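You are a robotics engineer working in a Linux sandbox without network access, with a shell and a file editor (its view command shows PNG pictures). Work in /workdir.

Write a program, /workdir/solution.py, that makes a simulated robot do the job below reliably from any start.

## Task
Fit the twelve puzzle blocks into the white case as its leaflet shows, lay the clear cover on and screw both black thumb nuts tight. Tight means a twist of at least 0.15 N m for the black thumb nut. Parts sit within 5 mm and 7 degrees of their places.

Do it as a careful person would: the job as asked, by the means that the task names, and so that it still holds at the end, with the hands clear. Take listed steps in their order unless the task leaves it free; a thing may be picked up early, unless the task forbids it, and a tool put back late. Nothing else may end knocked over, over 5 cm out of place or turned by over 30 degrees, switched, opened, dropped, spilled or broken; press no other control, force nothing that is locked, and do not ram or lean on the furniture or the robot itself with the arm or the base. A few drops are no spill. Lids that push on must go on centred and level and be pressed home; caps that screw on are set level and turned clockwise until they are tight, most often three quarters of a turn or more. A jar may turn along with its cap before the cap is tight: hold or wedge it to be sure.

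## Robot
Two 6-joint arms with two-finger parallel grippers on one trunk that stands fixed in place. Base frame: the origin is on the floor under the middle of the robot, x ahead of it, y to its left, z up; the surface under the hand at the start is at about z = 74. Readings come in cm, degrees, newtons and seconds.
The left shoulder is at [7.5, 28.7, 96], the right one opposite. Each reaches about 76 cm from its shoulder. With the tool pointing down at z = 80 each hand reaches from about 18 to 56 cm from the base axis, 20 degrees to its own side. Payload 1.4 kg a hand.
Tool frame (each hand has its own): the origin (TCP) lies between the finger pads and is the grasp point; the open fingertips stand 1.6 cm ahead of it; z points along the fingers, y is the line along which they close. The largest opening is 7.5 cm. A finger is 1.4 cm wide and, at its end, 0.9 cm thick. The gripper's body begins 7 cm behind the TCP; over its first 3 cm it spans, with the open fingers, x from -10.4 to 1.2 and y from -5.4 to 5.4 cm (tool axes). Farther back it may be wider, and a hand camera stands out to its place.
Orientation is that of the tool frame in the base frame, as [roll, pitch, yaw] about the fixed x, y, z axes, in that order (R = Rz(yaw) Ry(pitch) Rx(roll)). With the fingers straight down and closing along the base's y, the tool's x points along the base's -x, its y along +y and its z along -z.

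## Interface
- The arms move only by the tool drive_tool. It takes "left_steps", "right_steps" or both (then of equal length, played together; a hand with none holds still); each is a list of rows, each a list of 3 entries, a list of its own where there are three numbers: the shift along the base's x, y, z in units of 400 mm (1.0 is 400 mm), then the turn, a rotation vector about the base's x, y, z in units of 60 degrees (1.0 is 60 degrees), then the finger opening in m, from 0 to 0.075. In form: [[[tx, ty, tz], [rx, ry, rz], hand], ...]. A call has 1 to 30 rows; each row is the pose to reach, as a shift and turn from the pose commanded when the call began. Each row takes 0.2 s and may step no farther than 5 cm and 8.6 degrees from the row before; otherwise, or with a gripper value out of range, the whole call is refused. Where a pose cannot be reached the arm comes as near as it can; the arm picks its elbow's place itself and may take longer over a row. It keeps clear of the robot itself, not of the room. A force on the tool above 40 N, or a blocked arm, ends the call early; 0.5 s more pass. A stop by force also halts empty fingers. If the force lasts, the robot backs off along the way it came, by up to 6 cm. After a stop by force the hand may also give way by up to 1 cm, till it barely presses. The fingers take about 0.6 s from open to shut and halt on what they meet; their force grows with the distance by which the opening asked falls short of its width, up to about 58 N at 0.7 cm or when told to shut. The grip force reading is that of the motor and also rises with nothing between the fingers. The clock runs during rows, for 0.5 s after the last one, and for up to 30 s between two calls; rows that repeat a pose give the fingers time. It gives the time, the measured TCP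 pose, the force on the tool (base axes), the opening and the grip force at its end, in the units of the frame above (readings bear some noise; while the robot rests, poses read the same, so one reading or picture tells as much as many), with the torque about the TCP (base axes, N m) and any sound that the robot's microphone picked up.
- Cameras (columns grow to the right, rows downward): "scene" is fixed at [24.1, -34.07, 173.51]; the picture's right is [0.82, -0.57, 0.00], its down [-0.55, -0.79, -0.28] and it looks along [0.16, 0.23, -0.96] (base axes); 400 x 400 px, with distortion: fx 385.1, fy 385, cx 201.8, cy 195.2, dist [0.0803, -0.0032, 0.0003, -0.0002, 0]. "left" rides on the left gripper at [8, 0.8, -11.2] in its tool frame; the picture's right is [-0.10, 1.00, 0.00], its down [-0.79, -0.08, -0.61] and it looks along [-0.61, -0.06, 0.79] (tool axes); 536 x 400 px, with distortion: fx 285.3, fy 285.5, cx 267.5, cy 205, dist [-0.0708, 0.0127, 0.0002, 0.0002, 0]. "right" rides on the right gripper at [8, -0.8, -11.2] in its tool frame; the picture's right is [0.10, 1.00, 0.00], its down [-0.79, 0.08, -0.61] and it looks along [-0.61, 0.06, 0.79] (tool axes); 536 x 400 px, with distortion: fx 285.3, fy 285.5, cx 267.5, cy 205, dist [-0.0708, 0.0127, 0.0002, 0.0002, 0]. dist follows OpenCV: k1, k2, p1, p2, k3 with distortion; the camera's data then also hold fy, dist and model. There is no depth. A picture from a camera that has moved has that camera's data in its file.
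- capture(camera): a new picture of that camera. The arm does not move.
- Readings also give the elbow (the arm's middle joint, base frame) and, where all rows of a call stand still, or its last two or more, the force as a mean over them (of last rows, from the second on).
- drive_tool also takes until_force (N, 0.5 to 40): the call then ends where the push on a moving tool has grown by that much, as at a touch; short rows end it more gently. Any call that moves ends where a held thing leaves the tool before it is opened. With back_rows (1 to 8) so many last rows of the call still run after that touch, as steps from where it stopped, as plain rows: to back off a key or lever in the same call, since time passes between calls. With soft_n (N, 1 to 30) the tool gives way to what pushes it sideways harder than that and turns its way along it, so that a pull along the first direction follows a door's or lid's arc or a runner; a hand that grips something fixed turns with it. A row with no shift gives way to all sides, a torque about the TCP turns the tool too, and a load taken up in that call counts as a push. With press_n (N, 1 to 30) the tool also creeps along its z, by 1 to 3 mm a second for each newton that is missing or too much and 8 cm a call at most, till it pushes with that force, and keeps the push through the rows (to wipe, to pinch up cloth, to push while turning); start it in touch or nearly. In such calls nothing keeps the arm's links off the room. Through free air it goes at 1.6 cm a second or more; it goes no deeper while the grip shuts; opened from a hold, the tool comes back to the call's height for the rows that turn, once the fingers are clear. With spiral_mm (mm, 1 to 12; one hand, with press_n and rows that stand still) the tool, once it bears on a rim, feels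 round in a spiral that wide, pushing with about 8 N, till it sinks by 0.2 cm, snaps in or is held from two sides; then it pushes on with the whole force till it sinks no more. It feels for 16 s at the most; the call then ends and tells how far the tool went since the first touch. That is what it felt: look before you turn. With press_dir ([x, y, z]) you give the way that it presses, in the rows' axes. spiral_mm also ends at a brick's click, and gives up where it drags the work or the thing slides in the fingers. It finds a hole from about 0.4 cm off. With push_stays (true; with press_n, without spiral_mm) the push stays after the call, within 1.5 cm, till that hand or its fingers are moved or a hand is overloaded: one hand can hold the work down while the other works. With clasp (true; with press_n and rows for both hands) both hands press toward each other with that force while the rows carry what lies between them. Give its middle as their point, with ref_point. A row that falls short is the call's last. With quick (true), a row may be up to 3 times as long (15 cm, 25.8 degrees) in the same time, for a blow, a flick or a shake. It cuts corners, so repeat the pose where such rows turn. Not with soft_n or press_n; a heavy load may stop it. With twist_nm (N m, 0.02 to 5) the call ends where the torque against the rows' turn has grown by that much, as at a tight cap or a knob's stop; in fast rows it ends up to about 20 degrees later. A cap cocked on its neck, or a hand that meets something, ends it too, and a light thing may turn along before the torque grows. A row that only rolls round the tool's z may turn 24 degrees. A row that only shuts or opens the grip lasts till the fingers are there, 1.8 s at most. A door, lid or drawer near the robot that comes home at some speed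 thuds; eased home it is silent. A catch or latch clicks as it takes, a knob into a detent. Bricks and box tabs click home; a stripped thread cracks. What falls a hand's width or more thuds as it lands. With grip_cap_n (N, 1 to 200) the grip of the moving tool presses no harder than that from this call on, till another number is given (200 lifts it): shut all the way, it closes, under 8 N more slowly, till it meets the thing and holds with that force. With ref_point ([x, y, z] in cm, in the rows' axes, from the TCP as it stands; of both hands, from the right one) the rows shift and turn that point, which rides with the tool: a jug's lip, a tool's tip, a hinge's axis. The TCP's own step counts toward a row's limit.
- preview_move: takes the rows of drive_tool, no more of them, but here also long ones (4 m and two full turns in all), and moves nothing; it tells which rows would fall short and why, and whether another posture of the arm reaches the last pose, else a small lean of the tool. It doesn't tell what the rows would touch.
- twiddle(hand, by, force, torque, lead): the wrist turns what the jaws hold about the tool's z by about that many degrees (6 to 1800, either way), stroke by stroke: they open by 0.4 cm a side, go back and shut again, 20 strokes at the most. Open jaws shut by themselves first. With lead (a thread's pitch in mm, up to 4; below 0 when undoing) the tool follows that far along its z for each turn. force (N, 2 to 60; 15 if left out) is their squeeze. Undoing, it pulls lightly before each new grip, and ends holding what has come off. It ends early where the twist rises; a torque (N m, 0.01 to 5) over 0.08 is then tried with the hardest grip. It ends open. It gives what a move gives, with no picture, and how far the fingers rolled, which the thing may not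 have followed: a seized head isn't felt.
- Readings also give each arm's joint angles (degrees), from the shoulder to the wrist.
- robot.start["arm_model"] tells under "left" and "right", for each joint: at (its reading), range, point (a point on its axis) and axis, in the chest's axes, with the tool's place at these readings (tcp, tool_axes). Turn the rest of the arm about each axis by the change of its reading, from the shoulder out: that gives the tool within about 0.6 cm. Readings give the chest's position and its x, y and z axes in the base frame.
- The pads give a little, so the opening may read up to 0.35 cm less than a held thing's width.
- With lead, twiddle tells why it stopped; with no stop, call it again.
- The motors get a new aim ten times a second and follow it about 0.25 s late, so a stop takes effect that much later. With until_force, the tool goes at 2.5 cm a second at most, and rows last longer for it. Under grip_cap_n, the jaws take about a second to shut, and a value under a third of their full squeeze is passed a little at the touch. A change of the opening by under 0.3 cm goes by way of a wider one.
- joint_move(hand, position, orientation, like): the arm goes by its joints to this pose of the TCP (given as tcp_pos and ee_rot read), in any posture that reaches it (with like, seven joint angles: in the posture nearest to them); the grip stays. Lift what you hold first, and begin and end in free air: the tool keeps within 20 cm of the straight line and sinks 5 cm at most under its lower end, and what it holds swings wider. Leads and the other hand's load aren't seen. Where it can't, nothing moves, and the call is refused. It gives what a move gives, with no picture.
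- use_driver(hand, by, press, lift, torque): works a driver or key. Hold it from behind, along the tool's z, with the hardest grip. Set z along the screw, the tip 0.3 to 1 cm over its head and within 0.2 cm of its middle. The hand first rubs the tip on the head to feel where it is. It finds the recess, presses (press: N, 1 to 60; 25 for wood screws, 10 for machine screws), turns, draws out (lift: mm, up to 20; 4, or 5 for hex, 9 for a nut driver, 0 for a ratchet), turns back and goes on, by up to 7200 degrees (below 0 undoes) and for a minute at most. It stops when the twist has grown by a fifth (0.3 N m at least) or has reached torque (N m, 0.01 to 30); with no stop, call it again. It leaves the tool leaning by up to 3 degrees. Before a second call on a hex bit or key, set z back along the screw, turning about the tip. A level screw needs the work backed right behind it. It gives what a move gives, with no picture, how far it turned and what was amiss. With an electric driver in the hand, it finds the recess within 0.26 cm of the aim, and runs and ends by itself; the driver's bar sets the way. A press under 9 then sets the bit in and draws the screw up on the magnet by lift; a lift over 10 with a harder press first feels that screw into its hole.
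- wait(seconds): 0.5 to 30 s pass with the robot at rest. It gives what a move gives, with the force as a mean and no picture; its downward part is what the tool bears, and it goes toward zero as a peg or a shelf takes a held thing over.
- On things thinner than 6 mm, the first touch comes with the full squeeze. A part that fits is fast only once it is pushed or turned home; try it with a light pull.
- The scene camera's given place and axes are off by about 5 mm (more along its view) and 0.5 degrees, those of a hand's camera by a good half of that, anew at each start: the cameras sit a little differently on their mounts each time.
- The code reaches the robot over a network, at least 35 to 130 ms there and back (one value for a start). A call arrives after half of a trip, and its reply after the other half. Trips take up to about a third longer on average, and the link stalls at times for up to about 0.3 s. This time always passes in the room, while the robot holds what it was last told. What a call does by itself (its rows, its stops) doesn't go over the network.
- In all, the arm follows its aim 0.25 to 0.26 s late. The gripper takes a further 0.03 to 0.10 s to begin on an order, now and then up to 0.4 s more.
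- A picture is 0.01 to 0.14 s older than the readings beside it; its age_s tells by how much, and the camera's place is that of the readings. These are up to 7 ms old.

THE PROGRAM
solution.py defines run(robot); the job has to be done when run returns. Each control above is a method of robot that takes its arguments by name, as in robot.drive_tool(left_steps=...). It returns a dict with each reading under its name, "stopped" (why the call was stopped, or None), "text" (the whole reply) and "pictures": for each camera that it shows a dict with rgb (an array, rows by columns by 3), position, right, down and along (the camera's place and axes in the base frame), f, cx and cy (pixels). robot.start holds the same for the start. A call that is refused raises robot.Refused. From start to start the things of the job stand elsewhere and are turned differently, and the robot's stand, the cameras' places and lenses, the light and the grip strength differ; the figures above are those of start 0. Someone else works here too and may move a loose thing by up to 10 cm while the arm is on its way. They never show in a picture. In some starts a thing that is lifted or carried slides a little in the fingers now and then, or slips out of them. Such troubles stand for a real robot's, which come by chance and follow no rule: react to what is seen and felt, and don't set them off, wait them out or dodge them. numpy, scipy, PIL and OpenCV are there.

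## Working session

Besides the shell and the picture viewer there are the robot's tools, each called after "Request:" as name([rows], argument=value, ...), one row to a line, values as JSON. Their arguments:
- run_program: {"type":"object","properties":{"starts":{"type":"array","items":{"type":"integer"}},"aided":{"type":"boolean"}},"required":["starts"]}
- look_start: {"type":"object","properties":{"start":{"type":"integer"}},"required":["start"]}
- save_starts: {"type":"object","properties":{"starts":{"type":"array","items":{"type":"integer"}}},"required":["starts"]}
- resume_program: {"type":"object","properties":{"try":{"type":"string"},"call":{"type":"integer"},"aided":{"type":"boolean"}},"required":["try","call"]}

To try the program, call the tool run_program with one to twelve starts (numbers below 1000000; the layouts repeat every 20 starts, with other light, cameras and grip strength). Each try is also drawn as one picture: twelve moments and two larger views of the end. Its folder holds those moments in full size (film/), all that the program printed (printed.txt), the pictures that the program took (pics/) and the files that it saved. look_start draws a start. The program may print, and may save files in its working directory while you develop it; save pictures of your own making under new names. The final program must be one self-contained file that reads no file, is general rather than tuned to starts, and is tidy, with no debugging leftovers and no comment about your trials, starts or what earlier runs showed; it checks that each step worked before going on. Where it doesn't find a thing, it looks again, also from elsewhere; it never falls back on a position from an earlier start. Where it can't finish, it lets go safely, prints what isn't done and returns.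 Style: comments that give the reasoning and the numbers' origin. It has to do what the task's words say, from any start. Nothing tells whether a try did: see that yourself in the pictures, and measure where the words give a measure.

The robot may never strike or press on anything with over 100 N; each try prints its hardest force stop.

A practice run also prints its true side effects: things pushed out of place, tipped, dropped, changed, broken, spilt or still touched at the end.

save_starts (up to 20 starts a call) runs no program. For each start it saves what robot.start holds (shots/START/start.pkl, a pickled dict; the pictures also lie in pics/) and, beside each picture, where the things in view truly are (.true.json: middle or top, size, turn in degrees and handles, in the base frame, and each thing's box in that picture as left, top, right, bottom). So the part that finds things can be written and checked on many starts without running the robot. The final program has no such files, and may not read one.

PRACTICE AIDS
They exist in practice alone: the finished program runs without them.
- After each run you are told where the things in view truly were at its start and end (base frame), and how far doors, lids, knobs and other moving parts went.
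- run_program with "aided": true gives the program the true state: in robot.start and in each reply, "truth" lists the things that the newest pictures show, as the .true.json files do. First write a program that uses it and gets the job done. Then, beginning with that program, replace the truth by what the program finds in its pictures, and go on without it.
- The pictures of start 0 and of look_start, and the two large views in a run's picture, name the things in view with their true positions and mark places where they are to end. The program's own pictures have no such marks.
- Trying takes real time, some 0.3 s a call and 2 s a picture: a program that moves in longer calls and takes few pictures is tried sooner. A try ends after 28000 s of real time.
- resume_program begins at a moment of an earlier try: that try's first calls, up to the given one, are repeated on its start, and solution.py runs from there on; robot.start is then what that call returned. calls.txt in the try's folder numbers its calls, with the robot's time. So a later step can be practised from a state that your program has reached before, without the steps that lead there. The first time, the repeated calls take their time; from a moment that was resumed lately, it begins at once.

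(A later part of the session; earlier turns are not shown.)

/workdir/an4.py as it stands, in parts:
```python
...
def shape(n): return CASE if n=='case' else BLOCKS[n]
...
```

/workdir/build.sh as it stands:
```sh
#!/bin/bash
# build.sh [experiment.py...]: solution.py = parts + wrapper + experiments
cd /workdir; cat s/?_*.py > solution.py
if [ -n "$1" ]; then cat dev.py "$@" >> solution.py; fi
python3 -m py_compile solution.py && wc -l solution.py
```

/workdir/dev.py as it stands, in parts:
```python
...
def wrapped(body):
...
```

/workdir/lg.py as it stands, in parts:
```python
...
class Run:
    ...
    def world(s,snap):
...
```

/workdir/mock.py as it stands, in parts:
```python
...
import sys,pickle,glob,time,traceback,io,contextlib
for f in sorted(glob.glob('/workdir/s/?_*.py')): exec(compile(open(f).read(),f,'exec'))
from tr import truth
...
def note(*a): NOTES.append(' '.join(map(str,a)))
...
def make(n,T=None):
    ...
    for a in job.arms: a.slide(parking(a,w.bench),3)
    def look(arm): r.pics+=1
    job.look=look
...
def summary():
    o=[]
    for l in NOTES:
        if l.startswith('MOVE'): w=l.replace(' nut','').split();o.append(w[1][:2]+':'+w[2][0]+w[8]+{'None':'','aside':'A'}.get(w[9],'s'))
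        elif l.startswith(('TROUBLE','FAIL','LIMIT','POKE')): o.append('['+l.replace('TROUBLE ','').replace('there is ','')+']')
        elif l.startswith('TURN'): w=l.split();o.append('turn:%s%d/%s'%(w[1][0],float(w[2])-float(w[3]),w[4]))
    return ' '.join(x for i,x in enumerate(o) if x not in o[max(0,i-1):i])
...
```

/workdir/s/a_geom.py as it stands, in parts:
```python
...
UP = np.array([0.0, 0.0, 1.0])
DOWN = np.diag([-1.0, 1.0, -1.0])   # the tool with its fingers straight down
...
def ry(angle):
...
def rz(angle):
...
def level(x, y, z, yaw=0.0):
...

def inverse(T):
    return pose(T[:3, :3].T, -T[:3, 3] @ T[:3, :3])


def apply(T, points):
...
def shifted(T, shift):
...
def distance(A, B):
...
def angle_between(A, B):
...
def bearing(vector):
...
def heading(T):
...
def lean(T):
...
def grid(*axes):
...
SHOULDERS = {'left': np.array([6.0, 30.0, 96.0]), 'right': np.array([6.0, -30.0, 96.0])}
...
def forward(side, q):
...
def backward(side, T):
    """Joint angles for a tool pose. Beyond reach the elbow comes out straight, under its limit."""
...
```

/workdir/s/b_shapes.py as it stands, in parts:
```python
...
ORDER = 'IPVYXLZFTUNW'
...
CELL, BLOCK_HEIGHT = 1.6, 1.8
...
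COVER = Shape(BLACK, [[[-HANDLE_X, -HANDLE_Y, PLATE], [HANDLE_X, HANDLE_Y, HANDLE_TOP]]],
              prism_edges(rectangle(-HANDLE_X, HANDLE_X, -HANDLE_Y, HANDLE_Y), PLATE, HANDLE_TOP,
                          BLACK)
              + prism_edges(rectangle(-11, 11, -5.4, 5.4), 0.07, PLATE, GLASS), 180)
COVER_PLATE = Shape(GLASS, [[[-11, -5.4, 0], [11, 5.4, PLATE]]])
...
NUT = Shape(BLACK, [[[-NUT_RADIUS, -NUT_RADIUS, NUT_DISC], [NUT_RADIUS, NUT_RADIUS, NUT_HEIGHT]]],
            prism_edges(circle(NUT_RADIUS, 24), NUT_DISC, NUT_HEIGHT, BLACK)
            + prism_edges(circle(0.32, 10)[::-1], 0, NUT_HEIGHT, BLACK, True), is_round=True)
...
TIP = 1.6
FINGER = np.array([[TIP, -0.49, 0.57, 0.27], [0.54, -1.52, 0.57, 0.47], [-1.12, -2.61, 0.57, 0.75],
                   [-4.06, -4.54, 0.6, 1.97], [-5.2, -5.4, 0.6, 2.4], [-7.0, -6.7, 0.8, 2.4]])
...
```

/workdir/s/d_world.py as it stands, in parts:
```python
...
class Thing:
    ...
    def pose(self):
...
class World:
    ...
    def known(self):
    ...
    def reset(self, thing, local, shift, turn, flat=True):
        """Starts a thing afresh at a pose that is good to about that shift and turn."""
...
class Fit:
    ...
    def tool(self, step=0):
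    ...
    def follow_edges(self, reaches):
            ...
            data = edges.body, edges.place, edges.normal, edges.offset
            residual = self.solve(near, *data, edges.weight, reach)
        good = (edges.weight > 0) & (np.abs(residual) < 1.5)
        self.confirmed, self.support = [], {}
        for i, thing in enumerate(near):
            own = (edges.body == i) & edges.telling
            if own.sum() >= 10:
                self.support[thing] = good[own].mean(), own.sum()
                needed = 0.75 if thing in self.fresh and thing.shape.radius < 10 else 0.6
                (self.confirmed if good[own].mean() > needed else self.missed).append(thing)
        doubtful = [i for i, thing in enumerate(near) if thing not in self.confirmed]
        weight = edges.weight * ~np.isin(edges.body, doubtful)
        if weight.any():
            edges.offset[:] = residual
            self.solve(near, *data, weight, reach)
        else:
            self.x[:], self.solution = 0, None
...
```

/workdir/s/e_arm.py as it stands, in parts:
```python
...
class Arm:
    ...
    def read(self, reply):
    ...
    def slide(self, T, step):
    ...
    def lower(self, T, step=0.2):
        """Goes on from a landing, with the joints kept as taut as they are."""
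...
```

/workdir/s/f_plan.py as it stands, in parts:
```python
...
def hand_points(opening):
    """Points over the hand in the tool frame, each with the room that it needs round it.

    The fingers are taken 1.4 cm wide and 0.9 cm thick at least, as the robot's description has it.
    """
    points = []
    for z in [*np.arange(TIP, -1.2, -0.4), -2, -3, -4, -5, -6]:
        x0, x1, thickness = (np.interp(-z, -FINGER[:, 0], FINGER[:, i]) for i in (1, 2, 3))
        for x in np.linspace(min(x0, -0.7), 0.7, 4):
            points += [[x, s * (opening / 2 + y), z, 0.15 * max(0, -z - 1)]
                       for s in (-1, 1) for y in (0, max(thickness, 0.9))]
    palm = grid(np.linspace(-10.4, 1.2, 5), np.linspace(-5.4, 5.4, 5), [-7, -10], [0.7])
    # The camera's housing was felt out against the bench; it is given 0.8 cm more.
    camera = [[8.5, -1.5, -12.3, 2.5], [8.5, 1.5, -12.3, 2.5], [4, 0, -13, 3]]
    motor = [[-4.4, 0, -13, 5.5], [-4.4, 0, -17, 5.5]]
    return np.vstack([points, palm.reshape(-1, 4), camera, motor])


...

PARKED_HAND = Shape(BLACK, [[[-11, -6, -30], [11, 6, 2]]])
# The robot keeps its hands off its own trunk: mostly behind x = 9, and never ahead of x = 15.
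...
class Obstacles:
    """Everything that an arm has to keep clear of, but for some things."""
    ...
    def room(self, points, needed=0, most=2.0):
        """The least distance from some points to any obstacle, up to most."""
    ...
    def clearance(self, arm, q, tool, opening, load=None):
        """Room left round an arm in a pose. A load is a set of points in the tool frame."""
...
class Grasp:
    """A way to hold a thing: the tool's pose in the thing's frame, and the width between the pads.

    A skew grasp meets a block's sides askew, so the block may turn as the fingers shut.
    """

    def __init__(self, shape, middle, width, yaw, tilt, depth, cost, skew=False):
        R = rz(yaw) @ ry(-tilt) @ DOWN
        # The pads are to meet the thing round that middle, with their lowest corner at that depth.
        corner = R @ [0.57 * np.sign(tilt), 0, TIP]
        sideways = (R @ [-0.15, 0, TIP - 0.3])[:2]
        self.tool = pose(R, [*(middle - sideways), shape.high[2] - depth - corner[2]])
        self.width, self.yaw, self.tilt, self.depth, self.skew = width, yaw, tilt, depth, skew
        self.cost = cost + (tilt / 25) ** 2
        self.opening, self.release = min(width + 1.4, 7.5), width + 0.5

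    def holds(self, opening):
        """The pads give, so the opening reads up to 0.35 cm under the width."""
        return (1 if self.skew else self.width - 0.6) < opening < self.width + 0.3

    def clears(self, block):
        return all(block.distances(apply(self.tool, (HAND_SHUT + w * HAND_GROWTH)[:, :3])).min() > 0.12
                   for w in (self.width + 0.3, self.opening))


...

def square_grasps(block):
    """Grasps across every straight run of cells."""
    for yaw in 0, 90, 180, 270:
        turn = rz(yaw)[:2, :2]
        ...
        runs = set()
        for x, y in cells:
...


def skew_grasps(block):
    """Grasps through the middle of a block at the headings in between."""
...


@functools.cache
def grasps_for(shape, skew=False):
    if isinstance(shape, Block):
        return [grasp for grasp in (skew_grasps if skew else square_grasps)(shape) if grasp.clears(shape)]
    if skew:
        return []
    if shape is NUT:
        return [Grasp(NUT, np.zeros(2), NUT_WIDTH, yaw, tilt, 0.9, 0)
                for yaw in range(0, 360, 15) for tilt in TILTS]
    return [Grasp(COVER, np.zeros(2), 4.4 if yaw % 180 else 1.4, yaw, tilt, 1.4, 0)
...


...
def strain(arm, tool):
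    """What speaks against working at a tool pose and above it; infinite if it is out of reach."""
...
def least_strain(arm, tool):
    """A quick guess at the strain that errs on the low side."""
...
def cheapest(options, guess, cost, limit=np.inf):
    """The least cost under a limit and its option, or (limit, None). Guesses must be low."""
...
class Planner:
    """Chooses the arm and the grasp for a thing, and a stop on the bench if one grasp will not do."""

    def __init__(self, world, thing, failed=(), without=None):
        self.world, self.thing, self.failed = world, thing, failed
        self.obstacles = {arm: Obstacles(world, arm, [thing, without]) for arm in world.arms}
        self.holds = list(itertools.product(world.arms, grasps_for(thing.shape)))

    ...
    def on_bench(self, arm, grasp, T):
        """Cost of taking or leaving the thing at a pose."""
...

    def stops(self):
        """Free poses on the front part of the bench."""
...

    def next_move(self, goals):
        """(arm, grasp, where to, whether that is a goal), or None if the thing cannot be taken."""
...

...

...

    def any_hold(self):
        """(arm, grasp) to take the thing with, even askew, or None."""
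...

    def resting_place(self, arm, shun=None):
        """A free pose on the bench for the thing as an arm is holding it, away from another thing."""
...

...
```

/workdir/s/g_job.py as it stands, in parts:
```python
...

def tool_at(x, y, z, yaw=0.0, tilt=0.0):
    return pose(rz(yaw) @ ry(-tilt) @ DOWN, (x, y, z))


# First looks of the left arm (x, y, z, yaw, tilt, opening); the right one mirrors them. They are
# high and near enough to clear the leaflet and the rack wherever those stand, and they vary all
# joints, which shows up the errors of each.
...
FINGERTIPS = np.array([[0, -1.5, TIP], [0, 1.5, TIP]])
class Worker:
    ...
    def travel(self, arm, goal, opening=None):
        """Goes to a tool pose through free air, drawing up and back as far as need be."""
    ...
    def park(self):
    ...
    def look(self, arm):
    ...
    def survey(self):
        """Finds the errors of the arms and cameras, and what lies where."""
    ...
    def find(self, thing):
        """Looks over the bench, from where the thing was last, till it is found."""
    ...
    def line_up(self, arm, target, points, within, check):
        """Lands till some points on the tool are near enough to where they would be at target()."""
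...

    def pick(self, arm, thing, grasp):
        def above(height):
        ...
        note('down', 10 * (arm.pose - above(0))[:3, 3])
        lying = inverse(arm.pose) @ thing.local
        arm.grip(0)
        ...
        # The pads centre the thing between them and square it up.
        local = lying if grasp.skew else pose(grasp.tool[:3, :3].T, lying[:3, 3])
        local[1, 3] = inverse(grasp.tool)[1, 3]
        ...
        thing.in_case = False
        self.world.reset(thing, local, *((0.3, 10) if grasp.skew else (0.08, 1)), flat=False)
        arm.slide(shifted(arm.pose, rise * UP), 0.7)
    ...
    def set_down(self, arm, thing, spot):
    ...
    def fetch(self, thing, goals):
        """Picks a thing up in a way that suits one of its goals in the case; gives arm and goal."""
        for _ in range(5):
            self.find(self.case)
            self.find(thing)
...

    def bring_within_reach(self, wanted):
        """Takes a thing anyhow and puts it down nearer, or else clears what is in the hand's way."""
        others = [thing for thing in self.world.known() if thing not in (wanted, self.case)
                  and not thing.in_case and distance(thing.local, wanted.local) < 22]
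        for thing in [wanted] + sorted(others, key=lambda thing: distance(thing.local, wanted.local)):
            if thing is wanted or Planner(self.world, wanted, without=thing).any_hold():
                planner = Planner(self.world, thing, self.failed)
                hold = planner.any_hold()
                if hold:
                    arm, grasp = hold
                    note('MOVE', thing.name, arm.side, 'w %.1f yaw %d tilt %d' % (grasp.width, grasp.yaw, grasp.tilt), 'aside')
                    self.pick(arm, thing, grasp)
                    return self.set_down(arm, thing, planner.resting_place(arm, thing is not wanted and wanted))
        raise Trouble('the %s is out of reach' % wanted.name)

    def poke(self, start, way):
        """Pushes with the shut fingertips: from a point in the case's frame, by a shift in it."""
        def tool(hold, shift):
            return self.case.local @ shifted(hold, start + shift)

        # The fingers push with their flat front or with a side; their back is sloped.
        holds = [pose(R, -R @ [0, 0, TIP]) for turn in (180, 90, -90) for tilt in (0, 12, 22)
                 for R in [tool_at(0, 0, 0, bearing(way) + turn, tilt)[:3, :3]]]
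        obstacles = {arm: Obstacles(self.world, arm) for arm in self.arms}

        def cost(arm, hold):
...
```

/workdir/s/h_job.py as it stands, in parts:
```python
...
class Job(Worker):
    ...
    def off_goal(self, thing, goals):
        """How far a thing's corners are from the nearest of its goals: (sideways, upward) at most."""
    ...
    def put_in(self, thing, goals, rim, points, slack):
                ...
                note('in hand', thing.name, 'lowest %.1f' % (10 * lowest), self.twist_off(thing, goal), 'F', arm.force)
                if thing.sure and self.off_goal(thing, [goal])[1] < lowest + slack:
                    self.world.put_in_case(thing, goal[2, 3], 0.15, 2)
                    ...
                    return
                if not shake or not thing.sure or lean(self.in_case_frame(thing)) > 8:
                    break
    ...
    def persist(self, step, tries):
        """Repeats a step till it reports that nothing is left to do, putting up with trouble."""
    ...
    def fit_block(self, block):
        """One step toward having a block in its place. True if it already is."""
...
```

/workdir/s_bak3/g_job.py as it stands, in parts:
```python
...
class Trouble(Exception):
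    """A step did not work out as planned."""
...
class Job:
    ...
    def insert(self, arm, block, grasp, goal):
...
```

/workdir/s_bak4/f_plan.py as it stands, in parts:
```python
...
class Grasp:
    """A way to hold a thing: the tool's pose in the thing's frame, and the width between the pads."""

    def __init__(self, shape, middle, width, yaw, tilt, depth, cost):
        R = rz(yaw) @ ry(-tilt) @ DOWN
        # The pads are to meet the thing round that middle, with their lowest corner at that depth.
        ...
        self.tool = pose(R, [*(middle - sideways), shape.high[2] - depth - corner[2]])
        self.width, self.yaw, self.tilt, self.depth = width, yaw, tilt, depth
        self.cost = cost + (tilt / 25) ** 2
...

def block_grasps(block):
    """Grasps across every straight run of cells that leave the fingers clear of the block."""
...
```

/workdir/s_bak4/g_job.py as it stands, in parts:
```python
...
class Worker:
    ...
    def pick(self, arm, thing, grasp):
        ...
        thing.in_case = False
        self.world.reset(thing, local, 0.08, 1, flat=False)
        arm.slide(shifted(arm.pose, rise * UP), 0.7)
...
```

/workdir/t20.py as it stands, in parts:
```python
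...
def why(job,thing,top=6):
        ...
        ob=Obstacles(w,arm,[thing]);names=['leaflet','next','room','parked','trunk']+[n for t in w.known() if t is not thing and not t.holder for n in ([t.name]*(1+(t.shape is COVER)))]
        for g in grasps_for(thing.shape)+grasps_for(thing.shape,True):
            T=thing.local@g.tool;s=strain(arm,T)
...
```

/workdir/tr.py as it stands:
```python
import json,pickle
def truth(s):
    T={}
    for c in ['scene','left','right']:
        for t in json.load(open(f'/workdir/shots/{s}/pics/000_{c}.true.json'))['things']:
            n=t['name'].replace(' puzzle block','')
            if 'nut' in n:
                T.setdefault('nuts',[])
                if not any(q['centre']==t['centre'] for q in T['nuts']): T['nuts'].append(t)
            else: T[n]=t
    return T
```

```bash
cd /workdir; cp -r s s_bak5; cat ed.py; cat > /tmp/e1.py <<'E'
import sys; sys.path.insert(0,'/workdir')
import re
def sub(f,a,b):
    p='/workdir/s/'+f;t=open(p).read();assert t.count(a)==1,(f,t.count(a),a);open(p,'w').write(t.replace(a,b))
def between(f,a,z,b):
    p='/workdir/s/'+f;t=open(p).read();assert t.count(a)==1,(f,t.count(a),a);i=t.index(a);j=t.index(z,i);open(p,'w').write(t[:i]+b+t[j:])
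F='f_plan.py';G='g_job.py';H='h_job.py'
between(F,'    The fingers are taken 1.4','    palm = grid(','''    The fingers are taken 1.4 cm wide and 0.9 cm thick at least, as the robot's description has it.
    From 1 cm above the tip, their sloping backs catch on things 1.1 cm sooner than it looks.
    """
    points = []
    for z in TIP, 1.25, 0.9, 0.55, 0.1, -0.4, -1, -2, -3, -4, -5, -6:
        back, thickness = (np.interp(-z, -FINGER[:, 0], FINGER[:, i]) for i in (1, 3))
        back = min(back - 1.2 * (z < 0.6), -0.7)
        for x in np.linspace(back, 0.7, 7 if -1 < z < 0.6 else 4):
            points += [[x, s * (opening / 2 + y), z, 0.15 * max(0, -z - 1)]
                       for s in (-1, 1) for y in (0, max(thickness, 0.9))]
''')
between(F,'    """A way to hold a thing:','        R = rz(yaw) @ ry(-tilt) @ DOWN','''    """A way to hold a thing: the tool's pose in the thing's frame, and the width between the pads."""

    def __init__(self, shape, middle, width, yaw, tilt, depth, cost):
''')
sub(F,"self.width, self.yaw, self.tilt, self.depth, self.skew = width, yaw, tilt, depth, skew","self.width, self.yaw, self.tilt, self.depth = width, yaw, tilt, depth")
sub(F,"return (1 if self.skew else self.width - 0.6) < opening","return self.width - 0.6 < opening")
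sub(F,"def square_grasps(block):","def block_grasps(block):")
between(F,'def skew_grasps(block):','    if shape is NUT:','''@functools.cache
def grasps_for(shape):
    if isinstance(shape, Block):
        return [grasp for grasp in block_grasps(shape) if grasp.clears(shape)]
''')
between(F,'    def stops(self):','    def next_move(','''    def room_at(self, T):
        """Room round the thing if it lay at a pose."""
        return self.obstacles[self.world.arms[0]].room(apply(T, footprint(self.thing.shape)))

    def stops(self):
        """Free poses on the front part of the bench."""
        spots = grid(np.arange(-28, -6, 3), np.arange(-28, 29, 3.5), [0]).reshape(-1, 3)
        poses = [level(*spot, yaw) for spot in apply(self.world.bench, spots) for yaw in range(0, 360, 30)]
        return [T for T in poses if self.room_at(T) > 1]

''')
between(F,'    def any_hold(self):','    def resting_place(','''    def any_hold(self, T):
        """(arm, grasp) to take the thing with if it lay at a pose, or None."""
        return cheapest(self.holds, lambda *hold: self.guess(*hold, T),
                        lambda *hold: self.on_bench(*hold, T))[1]

    def any_drag(self):
        """(arm, tool pose, shift) to draw a block along with the shut fingertips, or None.

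        They bear on the far edge of a cell: any nearer, and the bench's friction would tip it over.
        """
        block, here = self.thing.shape, self.thing.local
        if not isinstance(block, Block) or self.thing.in_case:
            return None
        cells, options = apply(here, np.c_[block.cells, np.full(5, BLOCK_HEIGHT - 0.7)]), []
        for arm, turn, tilt, length, cell in itertools.product(
                self.world.arms, (0, 15, -15, 30, -30, 60, -60, 90, -90), (12, 32, 40, 44, 48, 52),
                (3.5, 7), cells):
            yaw = bearing(cell - SHOULDERS[arm.side]) + turn
            R, ahead = tool_at(0, 0, 0, yaw, tilt)[:3, :3], rz(yaw)[:, 0]
            options.append((arm, pose(R, cell + 1.1 * ahead - R @ [0.57, 0, TIP]), -length * ahead))

        def guess(arm, tool, way):
            off_centre = (tool[:3, 3] - cells.mean(0)) @ tool[:3, 1]
            return (least_strain(arm, tool) + off_centre ** 2 / 2 + ((180 - lean(tool)) / 35) ** 2
                    + 5 / np.linalg.norm(way))

        def cost(arm, tool, way):
            end = shifted(here, way)
            for share in 1, 0.5, 0:
                T = shifted(tool, share * way)
                if (self.obstacles[arm].clearance(arm, backward(arm.side, T), T, 0) < 0.15
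                        or share and self.room_at(shifted(here, share * way)) < 0.2):
                    return np.inf
            if end[0, 3] < self.world.bench[0, 3] - 30:
                return np.inf
            # Where no one drag is enough, the one that brings it nearest is a step forward.
            hold = self.any_hold(end)
            return (guess(arm, tool, way) + strain(arm, tool) / 2 + strain(arm, shifted(tool, way)) / 2
                    + (min(self.on_bench(*hold, end), 10) / 2 if hold else
                       np.linalg.norm(end[:3, 3] - SHOULDERS[arm.side])))

        return cheapest(options, guess, cost)[1]

''')
sub(F,'''PARKED_HAND = Shape''','''@functools.cache
def footprint(shape):
    """Points under 1 cm apart over what a shape covers of the bench."""
    boxes = (COVER_PLATE if shape is COVER else shape).boxes
    return np.vstack([grid(*[np.linspace(a, b, int(b - a) + 2) for a, b in box.T[:2]], [0.6]).reshape(-1, 3)
                      for box in boxes])


PARKED_HAND = Shape''')
between(G,'def tool_at(','# First looks','')
sub('a_geom.py','def inverse(T):','''def tool_at(x, y, z, yaw=0.0, tilt=0.0):
    """A tool pose whose fingers lean from straight down toward a heading."""
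    return pose(rz(yaw) @ ry(-tilt) @ DOWN, (x, y, z))


def inverse(T):''')
between(G,'    def pick(self, arm, thing, grasp):','        lying = inverse','''    def come_down_on(self, arm, thing, hold, depth, opening):
        """Brings the tool to a pose in a thing's frame at which the fingers go that deep down it."""
        def above(height):
            return shifted(thing.local @ hold, height * UP)

        def check():
            if not thing.sure or distance(thing.local, planned) > 1 \\
                    or angle_between(thing.local, planned) > 10 and not thing.shape.is_round:
                raise Trouble('the %s is not where it was' % thing.name)

        planned = thing.local
        self.travel(arm, above(depth + 3.7), opening)
        self.look(arm)
        check()
        self.line_up(arm, lambda: above(depth + 0.7), lambda: FINGERTIPS, 0.14, check)
        arm.lower(above(0))
        note('down', 10 * (arm.pose - above(0))[:3, 3])

    def drag(self, arm, thing, tool, way):
        hold = inverse(thing.local) @ tool
        self.come_down_on(arm, thing, hold, 0.7, 0)
        arm.lower(shifted(thing.local @ hold, way), 0.3)
        note('dragged', 10 * (arm.pose - shifted(thing.local @ hold, way))[:3, 3], arm.force)
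        thing.sure = False
        self.world.reset(thing, shifted(thing.local, way), 2, 15)
        arm.slide(shifted(arm.pose, 4 * UP), 0.7)
        self.look(arm)

    def pick(self, arm, thing, grasp):
        self.grasp, self.attempt = grasp, (thing, arm, grasp)
        self.come_down_on(arm, thing, grasp.tool, grasp.depth, grasp.opening)
''')
sub(G,"local = lying if grasp.skew else pose(grasp.tool[:3, :3].T, lying[:3, 3])","local = pose(grasp.tool[:3, :3].T, lying[:3, 3])")
sub(G,"self.world.reset(thing, local, *((0.3, 10) if grasp.skew else (0.08, 1)), flat=False)","self.world.reset(thing, local, 0.08, 1, flat=False)")
between(G,'    def bring_within_reach(','    def poke(','''    def bring_within_reach(self, wanted):
        """Drags a thing that cannot be gripped where it lies, or else clears what is in the way."""
        move = Planner(self.world, wanted).any_drag()
        if move:
            note('MOVE', wanted.name, move[0].side, 'w 0 yaw %d tilt %d' % (bearing(-move[2]), round(180 - lean(move[1]))), 'drag', move[2])
            return self.drag(move[0], wanted, *move[1:])
        others = [thing for thing in self.world.known() if thing not in (wanted, self.case)
                  and not thing.in_case and distance(thing.local, wanted.local) < 25]
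        others.sort(key=lambda thing: distance(thing.local, wanted.local))
        # It may take more than one; the nearest of the fewest that would do goes first.
        for gone in [[thing] for thing in others] + [others[:n] for n in range(2, len(others) + 1)]:
            freed = Planner(self.world, wanted, without=gone)
            if freed.any_hold(wanted.local) or freed.any_drag():
                for thing in gone:
                    planner = Planner(self.world, thing, self.failed)
                    hold = planner.any_hold(thing.local)
                    if hold:
                        arm, grasp = hold
                        note('MOVE', thing.name, arm.side, 'w %.1f yaw %d tilt %d' % (grasp.width, grasp.yaw, grasp.tilt), 'aside')
                        self.pick(arm, thing, grasp)
                        return self.set_down(arm, thing, planner.resting_place(arm, wanted))
        wanted.sure = False
        raise Trouble('the %s is out of reach' % wanted.name)

''')
sub(F,"failed=(), without=None):","failed=(), without=()):")
sub(F,"Obstacles(world, arm, [thing, without])","Obstacles(world, arm, [thing, *without])")
sub(G,"        for _ in range(5):\n            self.find(self.case)","        for _ in range(7):\n            self.find(self.case)")
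sub(H,"                if thing.sure and self.off_goal(thing, [goal])[1] < lowest + slack:","                if self.off_goal(thing, [goal])[1] < lowest + slack:")
sub(H,"if not shake or not thing.sure or lean(","if not shake or lean(")
sub('d_world.py',"needed = 0.75 if thing in self.fresh and thing.shape.radius < 10 else 0.6","""expected = thing not in self.fresh and (thing.sure or thing.holder or thing.in_case)
                needed = 0.6 if expected or thing is self.world.case else 0.75""")
E
python3 /tmp/e1.py && sed -i "s/{'None':'','aside':'A'}/{'None':'','aside':'A','drag':'D'}/; s/def look(arm): r.pics+=1/def look(arm):\n        r.pics+=1\n        for t in w.things.values(): t.sure=True/" mock.py && sed -i 's/+grasps_for(thing.shape,True)//' t20.py && (OMP_NUM_THREADS=1 python3 mock.py 15 11 5 8 19 & OMP_NUM_THREADS=1 python3 mock.py 3 4 1 13 17; wait)
```

```text
def sub(f,a,b):
    f='/workdir/s/'+f+'.py';s=open(f).read();assert s.count(a)==1,(f,a[:60],s.count(a));open(f,'w').write(s.replace(a,b))
def between(f,a,b,new):
    f='/workdir/s/'+f+'.py';s=open(f).read();assert s.count(a)==1,(f,a,s.count(a));i=s.index(a);j=s.index(b,i+1) if b else len(s);open(f,'w').write(s[:i]+new+s[j:])
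3 cpu 42 sim 752 pics 148 I:l42s I:l0 P:l0 V:r0 Y:r12 X:l0 L:r42s L:r0 Z:l0 F:r0 T:l-12 U:r0 N:r0 W:l0 co:l32s co:l0 fi:l0 turn:r160/0 se:l0 turn:l160/0
4 cpu 89 sim 854 pics 163 I:l52s I:l0 P:l0s P:l12 V:r0 Y:r22 X:l12 L:r22s L:r0 Z:l22 F:r0 T:l0 U:r0 N:r0 W:l12s W:r0 co:r-12 se:l22s se:r0 turn:r160/0 fi:l32s fi:l0 turn:l160/0
1 cpu 34 sim 701 pics 138 I:l0 P:l0 V:r0 Y:r0 X:l0 L:r12 Z:l12 F:r0 T:l0 U:r0 N:r0 W:l42s W:l0 co:r12 fi:r0 turn:r160/0 se:l0 turn:l160/0
13 cpu 57 sim 791 pics 153 I:l12 P:l0 V:r42s V:r12 Y:r22 X:l0 L:r32s L:l0 Z:l0 F:r12 T:l0 U:r0s U:r0 N:r0 W:l12 co:l-12 fi:l0 turn:r160/0 se:l42s se:l0 turn:l160/0
17 cpu 42 sim 744 pics 148 I:l0 P:l0 V:r0 Y:r42s Y:l0 X:l32s X:l0 L:r22s L:l0 Z:l0 F:l12 T:l0 U:r0 N:r12 W:l12 co:l-12 se:l0 turn:r160/0 fi:l0 turn:l160/0Traceback (most recent call last):
  File "/workdir/mock.py", line 63, in <module>
    r,job=make(n);t0=time.time();NOTES.clear();play(r,job)
                                               ~~~~^^^^^^^
  File "/workdir/mock.py", line 48, in play
    with contextlib.redirect_stdout(io.StringIO()): job.persist(step,min(tries,6))
                                                    ~~~~~~~~~~~^^^^^^^^^^^^^^^^^^^
  File "/workdir/s/h_job.py", line 70, in persist
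    if step():
       ~~~~^^
  File "/workdir/s/h_job.py", line 199, in <lambda>
    yield ('fit the ' + block.name, lambda n=n: all(map(self.fit_block, blocks[:n])), 14)
                                                ~~~^^^^^^^^^^^^^^^^^^^^^^^^^^^^^^^^^
  File "/workdir/s/h_job.py", line 114, in fit_block
    self.put_in(block, goals, BLOCK_HEIGHT, block.shape.corners, 0.35)
    ~~~~~~~~~~~^^^^^^^^^^^^^^^^^^^^^^^^^^^^^^^^^^^^^^^^^^^^^^^^^^^^^^^
  File "/workdir/s/h_job.py", line 38, in put_in
    arm, goal = self.fetch(thing, goals)
                ~~~~~~~~~~^^^^^^^^^^^^^^
  File "/workdir/s/g_job.py", line 183, in fetch
    self.bring_within_reach(thing)
    ~~~~~~~~~~~~~~~~~~~~~~~^^^^^^^
  File "/workdir/s/g_job.py", line 199, in bring_within_reach
    return self.drag(move[0], wanted, *move[1:])
           ~~~~~~~~~^^^^^^^^^^^^^^^^^^^^^^^^^^^^
  File "/workdir/s/g_job.py", line 130, in drag
    self.come_down_on(arm, thing, hold, 0.7, 0)
    ~~~~~~~~~~~~~~~~~^^^^^^^^^^^^^^^^^^^^^^^^^^
  File "/workdir/s/g_job.py", line 121, in come_down_on
    self.travel(arm, above(depth + 3.7), opening)
    ~~~~~~~~~~~^^^^^^^^^^^^^^^^^^^^^^^^^^^^^^^^^^
  File "/workdir/s/g_job.py", line 34, in travel
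    arm.follow(path, opening)
    ~~~~~~~~~~^^^^^^^^^^^^^^^
  File "/workdir/s/e_arm.py", line 118, in follow
    self.play([*path, path[-1]], opening, **options)
    ~~~~~~~~~^^^^^^^^^^^^^^^^^^^^^^^^^^^^^^^^^^^^^^^
  File "/workdir/s/e_arm.py", line 107, in play
    reply = self.robot.drive_tool(**{self.side + '_steps': rows}, **options)
  File "/workdir/mock.py", line 30, in drive_tool
    s.o[side+'_grip_width']=g*100 if g>0 else s.job.grasp.width-.15;return dict(s.o,stopped=stopped,text='')
                                              ^^^^^^^^^^^^^^^^^
AttributeError: 'NoneType' object has no attribute 'width'
```

```bash
cd /workdir; sed -i "s/g\*100 if g>0 else s.job.grasp.width-.15/g*100 if g>0 or not s.job or not s.job.grasp else s.job.grasp.width-.15/" mock.py; sed -i "s/def recover_dummy//" mock.py; (OMP_NUM_THREADS=1 python3 mock.py 15 11 5 0 2 6 7 & OMP_NUM_THREADS=1 python3 mock.py 8 19 9 10 12 14 16 18; wait)
```

```text
8 cpu 50 sim 723 pics 138 I:l52s I:l0 P:l0 V:r0 Y:r22 X:l0 L:r12 Z:l0 F:r12 T:l-12 U:r0 N:r0 W:l0 co:l12 se:l0 turn:r160/0 fi:l-12 turn:l160/0
19 cpu 75 sim 769 pics 148 I:l52s I:l0 P:l12s P:l12 V:r-12 Y:r-12 X:l12 L:r0 Z:r22 F:r0 T:l0 U:r0 N:r0 W:r0 co:r-12 se:l-12s se:r0 turn:r160/0 fi:l-24 turn:r160/0
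15 cpu 146 sim 864 pics 169 I:l48D I:l32D I:l-24s I:l0 P:l0 V:r0 Y:r22 X:l0 L:r32s L:r12 Z:l0 F:l12s F:l0 T:l22s T:l0 U:r0 N:r0s N:r0 W:l0 co:l32s co:l0 fi:r0 turn:r160/0 se:l0 turn:l160/0
9 cpu 43 sim 714 pics 138 I:l0 P:l0 V:r-12 Y:r12 X:l0 L:r22s L:r0 Z:l0 F:r-12 T:l0 U:r0 N:r0 W:l12 co:r0 fi:l0 turn:r160/0 se:l0 turn:l160/0
10 cpu 49 sim 707 pics 138 I:l0 P:l0 V:r0 Y:r12 X:l0 L:r0 Z:l0 F:r0 T:l0 U:r0 N:r0 W:l-12 co:l12 fi:l0 turn:r160/0 se:l32s se:l0 turn:l160/0
11 cpu 85 sim 786 pics 151 I:l44D I:l32s I:l0 P:l0 V:r0 Y:r0 X:l0 L:r52s L:r0 Z:l0 F:r0 T:l0 U:r0 N:r0s N:r0 W:l0 co:r22 se:l-12 turn:r160/0 fi:l0 turn:l160/0
5 cpu 53 sim 760 pics 146 I:l12 P:r12 V:r0 Y:r0 X:l12 L:r0 Z:l-12 F:r0 T:l42s T:r12 U:r40D U:r22s U:r0 N:r0 W:l12 co:r-24 se:r-24 turn:r160/0 fi:l0 turn:r160/0
12 cpu 78 sim 834 pics 158 I:l32s I:l0 P:l0 V:r0 Y:r12 X:l0 L:r12s L:r0 Z:l0 F:r0s F:r0 T:l0 U:r0 N:r12s N:r0 W:l0 co:l32s co:l0 fi:l0 turn:r160/0 se:l-24 turn:l160/0
0 cpu 35 sim 729 pics 143 I:l0 P:l0 V:r0 Y:r22 X:l42s X:l0 L:r32s L:r0 Z:l22 F:r0 T:l0 U:r0 N:r0 W:l0 co:r22 fi:r0 turn:r160/0 se:l-12 turn:l160/0
14 cpu 36 sim 729 pics 138 I:l12 P:l0 V:r0 Y:r12 X:l0 L:r0 Z:l0 F:r22s F:r0 T:l-12 U:r0 N:r0 W:l0 co:l-12 fi:l0 turn:r160/0 se:l0 turn:l160/0
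2 cpu 41 sim 747 pics 143 I:l0 P:l0 V:r0 Y:r0 X:l42s X:l0 L:r32s L:r0 Z:l0 F:r0 T:l0 U:r-12 N:r0 W:l0 co:l12 se:l0 turn:r160/0 fi:l-12 turn:l160/0
16 cpu 50 sim 783 pics 148 I:l12 P:l0 V:r0 Y:r32s Y:l0 X:l0 L:r12 Z:l0 F:r0 T:l0 U:r0s U:r0 N:r0 W:l0 co:l22 se:l0 turn:r160/0 fi:l52s fi:l0 turn:l160/0
6 cpu 31 sim 697 pics 138 I:l0 P:l0 V:r-12 Y:r-12 X:l0 L:r0 Z:r0 F:r0 T:l0 U:r0 N:r0 W:l52s W:l0 co:r0 fi:r0 turn:r160/0 se:l0 turn:l160/0
18 cpu 39 sim 759 pics 148 I:l0 P:l0 V:r-12 Y:r32s Y:r0 X:l0 L:r22s L:r0 Z:l0 F:r0 T:l32s T:l0 U:r0 N:r0 W:l0 co:r12 fi:l0 turn:r160/0 se:l-24 turn:l160/0
7 cpu 41 sim 739 pics 143 I:l22s I:l0 P:l0 V:r0 Y:r0 X:l0 L:r0 Z:l0 F:r0 T:l32s T:l0 U:r0 N:r-12 W:l-12 co:r12 fi:r0 turn:r160/0 se:l0 turn:l160/0
```

```bash
cd /workdir; cat > x/e9.py <<'E'
def body(robot):
    job = Job(robot); job.survey()
    for thing in job.things.values(): job.persist(lambda: job.find(thing) or True, 2)
    for k in ORDER:
        t = job.things[k]
        if min(np.linalg.norm((t.local[:3, 3] - s)[:2]) for s in SHOULDERS.values()) > 63:
            job.persist(lambda: job.fit_block(t), 5)
    job.park()
run = wrapped(body)
E
./build.sh x/e9.py
```

```text
2223 solution.py
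```

Request:
run_program(starts=[35,31,25,15])

```text
start 35: the program ran to its end; ended at 315 s after 131 calls; force stops 0; side effects: none; picture: runs/019_start35/film.png
truly, at the start (base frame, cm): puzzle case middle [42.9, 4.6, 75.9], turned -85.0 degrees; straight puzzle block middle [72.5, 31.1, 74.9], turned -21.0 degrees; squat puzzle block middle [37.8, 37.0, 74.9], turned -111.0 degrees; branched puzzle block middle [53.8, -17.8, 74.9], turned 25.0 degrees; corner puzzle block middle [36.8, -20.9, 74.9], turned -178.0 degrees; elbow puzzle block middle [67.4, -26.1, 74.9], turned 87.0 degrees; cross puzzle block middle [41.0, 28.5, 74.9], turned -153.0 degrees; forked puzzle block middle [37.5, -11.0, 74.9], turned 84.0 degrees; zigzag puzzle block middle [51.3, 35.4, 74.9], turned 119.0 degrees; arch puzzle block middle [44.4, -15.5, 74.9], turned -85.0 degrees; hammer puzzle block middle [59.5, 33.0, 74.9], turned 67.0 degrees; stair puzzle block middle [49.5, 22.8, 74.9], turned -79.0 degrees; stepped puzzle block middle [44.9, -26.4, 74.9], turned 41.0 degrees; window cover middle [57.6, 3.1, 75.1], turned -90.0 degrees; black thumb nut middle [32.1, 4.3, 74.7], turned 138.0 degrees; black thumb nut middle [34.6, 21.1, 74.7], turned 55.0 degrees
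truly, at the end (base frame, cm): puzzle case middle [42.9, 4.8, 75.9], turned -85.0 degrees; straight puzzle block middle [42.9, 12.0, 75.4], turned 94.0 degrees; squat puzzle block middle [37.8, 37.0, 74.9], turned -111.0 degrees; branched puzzle block middle [53.8, -17.8, 74.9], turned 25.0 degrees; corner puzzle block middle [36.8, -20.9, 74.9], turned -178.0 degrees; elbow puzzle block middle [67.4, -26.1, 74.9], turned 87.0 degrees; cross puzzle block middle [41.0, 28.5, 74.9], turned -153.0 degrees; forked puzzle block middle [37.5, -11.0, 74.9], turned 84.0 degrees; zigzag puzzle block middle [51.3, 35.4, 74.9], turned 119.0 degrees; arch puzzle block middle [44.4, -15.5, 74.9], turned -85.0 degrees; hammer puzzle block middle [59.5, 33.0, 74.9], turned 67.0 degrees; stair puzzle block middle [49.5, 22.8, 74.9], turned -79.0 degrees; stepped puzzle block middle [44.9, -26.4, 74.9], turned 41.0 degrees; window cover middle [57.6, 3.1, 75.1], turned -90.0 degrees; black thumb nut middle [32.1, 4.3, 74.7], turned 138.0 degrees; black thumb nut middle [34.6, 21.1, 74.7], turned 55.0 degrees
sim 315 real 580 cpu 91 pics 51

start 31: the program ran to its end; ended at 320 s after 138 calls; force stops 0; side effects: none; picture: runs/019_start31/film.png
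truly, at the start (base frame, cm): puzzle case middle [38.6, -0.8, 75.9], turned -89.0 degrees; straight puzzle block middle [69.7, 30.4, 74.9], turned -46.0 degrees; squat puzzle block middle [53.4, 16.7, 74.9], turned -3.0 degrees; branched puzzle block middle [55.2, -20.6, 74.9], turned 121.0 degrees; corner puzzle block middle [44.4, -30.9, 74.9], turned 16.0 degrees; elbow puzzle block middle [75.2, -25.5, 74.9], turned -92.0 degrees; cross puzzle block middle [36.5, 22.1, 74.9], turned -55.0 degrees; forked puzzle block middle [39.8, -17.2, 74.9], turned -178.0 degrees; zigzag puzzle block middle [45.8, 17.2, 74.9], turned 99.0 degrees; arch puzzle block middle [36.9, -24.1, 74.9], turned 97.0 degrees; hammer puzzle block middle [47.0, 24.7, 74.9], turned -100.0 degrees; stair puzzle block middle [36.9, 31.8, 74.9], turned -157.0 degrees; stepped puzzle block middle [47.0, -18.1, 74.9], turned 61.0 degrees; window cover middle [53.6, 0.5, 75.1], turned -82.0 degrees; black thumb nut middle [56.6, 26.1, 74.7], turned -98.0 degrees; black thumb nut middle [43.9, 33.5, 74.7], turned 135.0 degrees
truly, at the end (base frame, cm): puzzle case middle [38.6, -0.6, 75.9], turned -89.0 degrees; straight puzzle block middle [39.3, 6.5, 75.4], turned 91.0 degrees; squat puzzle block middle [53.4, 16.7, 74.9], turned -3.0 degrees; branched puzzle block middle [55.2, -20.6, 74.9], turned 121.0 degrees; corner puzzle block middle [44.4, -30.9, 74.9], turned 16.0 degrees; elbow puzzle block middle [40.3, -3.7, 75.4], turned -89.0 degrees; cross puzzle block middle [36.5, 22.1, 74.9], turned -55.0 degrees; forked puzzle block middle [39.8, -17.2, 74.9], turned -178.0 degrees; zigzag puzzle block middle [45.8, 17.2, 74.9], turned 99.0 degrees; arch puzzle block middle [36.9,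 -24.1, 74.9], turned 97.0 degrees; hammer puzzle block middle [47.0, 24.7, 74.9], turned -100.0 degrees; stair puzzle block middle [36.9, 31.8, 74.9], turned -157.0 degrees; stepped puzzle block middle [47.0, -18.1, 74.9], turned 61.0 degrees; window cover middle [53.6, 0.5, 75.1], turned -82.0 degrees; black thumb nut middle [56.6, 26.1, 74.7], turned -98.0 degrees; black thumb nut middle [43.9, 33.5, 74.7], turned 135.0 degrees
sim 320 real 607 cpu 81 pics 55

start 25: the program ran to its end; ended at 202 s after 86 calls; force stops 0; side effects: none; picture: runs/019_start25/film.png
truly, at the start (base frame, cm): puzzle case middle [36.9, -13.0, 75.9], turned -91.0 degrees; straight puzzle block middle [53.0, 9.9, 74.9], turned -100.0 degrees; squat puzzle block middle [43.6, 5.9, 74.9], turned -152.0 degrees; branched puzzle block middle [42.4, -27.7, 74.9], turned -178.0 degrees; corner puzzle block middle [48.5, -38.0, 74.9], turned -116.0 degrees; elbow puzzle block middle [58.8, -23.0, 74.9], turned 111.0 degrees; cross puzzle block middle [49.8, 16.5, 74.9], turned 107.0 degrees; forked puzzle block middle [36.3, -36.6, 74.9], turned -40.0 degrees; zigzag puzzle block middle [37.7, 13.1, 74.9], turned 12.0 degrees; arch puzzle block middle [69.8, -34.3, 74.9], turned 144.0 degrees; hammer puzzle block middle [67.0, 25.8, 74.9], turned -132.0 degrees; stair puzzle block middle [44.9, 23.7, 74.9], turned -95.0 degrees; stepped puzzle block middle [51.2, -20.3, 74.9], turned -1.0 degrees; window cover middle [56.5, -6.0, 75.1], turned -90.0 degrees; black thumb nut middle [37.5, 1.2, 74.7], turned 12.0 degrees; black thumb nut middle [35.0, 20.6, 74.7], turned 167.0 degrees
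truly, at the end (base frame, cm): puzzle case middle [36.9, -13.0, 75.9], turned -91.0 degrees; straight puzzle block middle [53.0, 9.9, 74.9], turned -100.0 degrees; squat puzzle block middle [43.6, 5.9, 74.9], turned -152.0 degrees; branched puzzle block middle [42.4, -27.7, 74.9], turned -178.0 degrees; corner puzzle block middle [48.5, -38.0, 74.9], turned -116.0 degrees; elbow puzzle block middle [58.8, -23.0, 74.9], turned 111.0 degrees; cross puzzle block middle [49.8, 16.5, 74.9], turned 107.0 degrees; forked puzzle block middle [36.3, -36.6, 74.9], turned -40.0 degrees; zigzag puzzle block middle [37.7, 13.1, 74.9], turned 12.0 degrees; arch puzzle block middle [34.4, -19.4, 75.4], turned -92.0 degrees; hammer puzzle block middle [67.0, 25.8, 74.9], turned -132.0 degrees; stair puzzle block middle [44.9, 23.7, 74.9], turned -95.0 degrees; stepped puzzle block middle [51.2, -20.3, 74.9], turned -1.0 degrees; window cover middle [56.5, -6.0, 75.1], turned -90.0 degrees; black thumb nut middle [37.5, 1.2, 74.7], turned 12.0 degrees; black thumb nut middle [35.0, 20.6, 74.7], turned 167.0 degrees
sim 202 real 388 cpu 56 pics 35

start 15: the program ran to its end; ended at 302 s after 110 calls; force stops 0; side effects: none; picture: runs/019_start15/film.png
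truly, at the start (base frame, cm): puzzle case middle [42.9, 4.6, 75.9], turned -85.0 degrees; straight puzzle block middle [72.5, 31.1, 74.9], turned -21.0 degrees; squat puzzle block middle [37.8, 37.0, 74.9], turned -111.0 degrees; branched puzzle block middle [53.8, -17.8, 74.9], turned 25.0 degrees; corner puzzle block middle [36.8, -20.9, 74.9], turned -178.0 degrees; elbow puzzle block middle [67.4, -26.1, 74.9], turned 87.0 degrees; cross puzzle block middle [41.0, 28.5, 74.9], turned -153.0 degrees; forked puzzle block middle [37.5, -11.0, 74.9], turned 84.0 degrees; zigzag puzzle block middle [51.3, 35.4, 74.9], turned 119.0 degrees; arch puzzle block middle [44.4, -15.5, 74.9], turned -85.0 degrees; hammer puzzle block middle [59.5, 33.0, 74.9], turned 67.0 degrees; stair puzzle block middle [49.5, 22.8, 74.9], turned -79.0 degrees; stepped puzzle block middle [44.9, -26.4, 74.9], turned 41.0 degrees; window cover middle [57.6, 3.1, 75.1], turned -90.0 degrees; black thumb nut middle [32.1, 4.3, 74.7], turned 138.0 degrees; black thumb nut middle [34.6, 21.1, 74.7], turned 55.0 degrees
truly, at the end (base frame, cm): puzzle case middle [42.9, 4.7, 75.9], turned -85.0 degrees; straight puzzle block middle [43.1, 11.7, 75.4], turned -85.0 degrees; squat puzzle block middle [37.8, 37.0, 74.9], turned -111.0 degrees; branched puzzle block middle [53.8, -17.8, 74.9], turned 25.0 degrees; corner puzzle block middle [36.8, -20.9, 74.9], turned -178.0 degrees; elbow puzzle block middle [67.4, -26.1, 74.9], turned 87.0 degrees; cross puzzle block middle [41.0, 28.5, 74.9], turned -153.0 degrees; forked puzzle block middle [37.5, -11.0, 74.9], turned 84.0 degrees; zigzag puzzle block middle [51.3, 35.4, 74.9], turned 119.0 degrees; arch puzzle block middle [44.4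, -15.5, 74.9], turned -85.0 degrees; hammer puzzle block middle [40.1, 23.3, 74.9], turned 60.0 degrees; stair puzzle block middle [49.5, 22.8, 74.9], turned -79.0 degrees; stepped puzzle block middle [44.9, -26.4, 74.9], turned 41.0 degrees; window cover middle [57.6, 3.1, 75.1], turned -90.0 degrees; black thumb nut middle [32.1, 4.3, 74.7], turned 138.0 degrees; black thumb nut middle [34.6, 21.1, 74.7], turned 55.0 degrees
sim 302 real 574 cpu 112 pics 42
```

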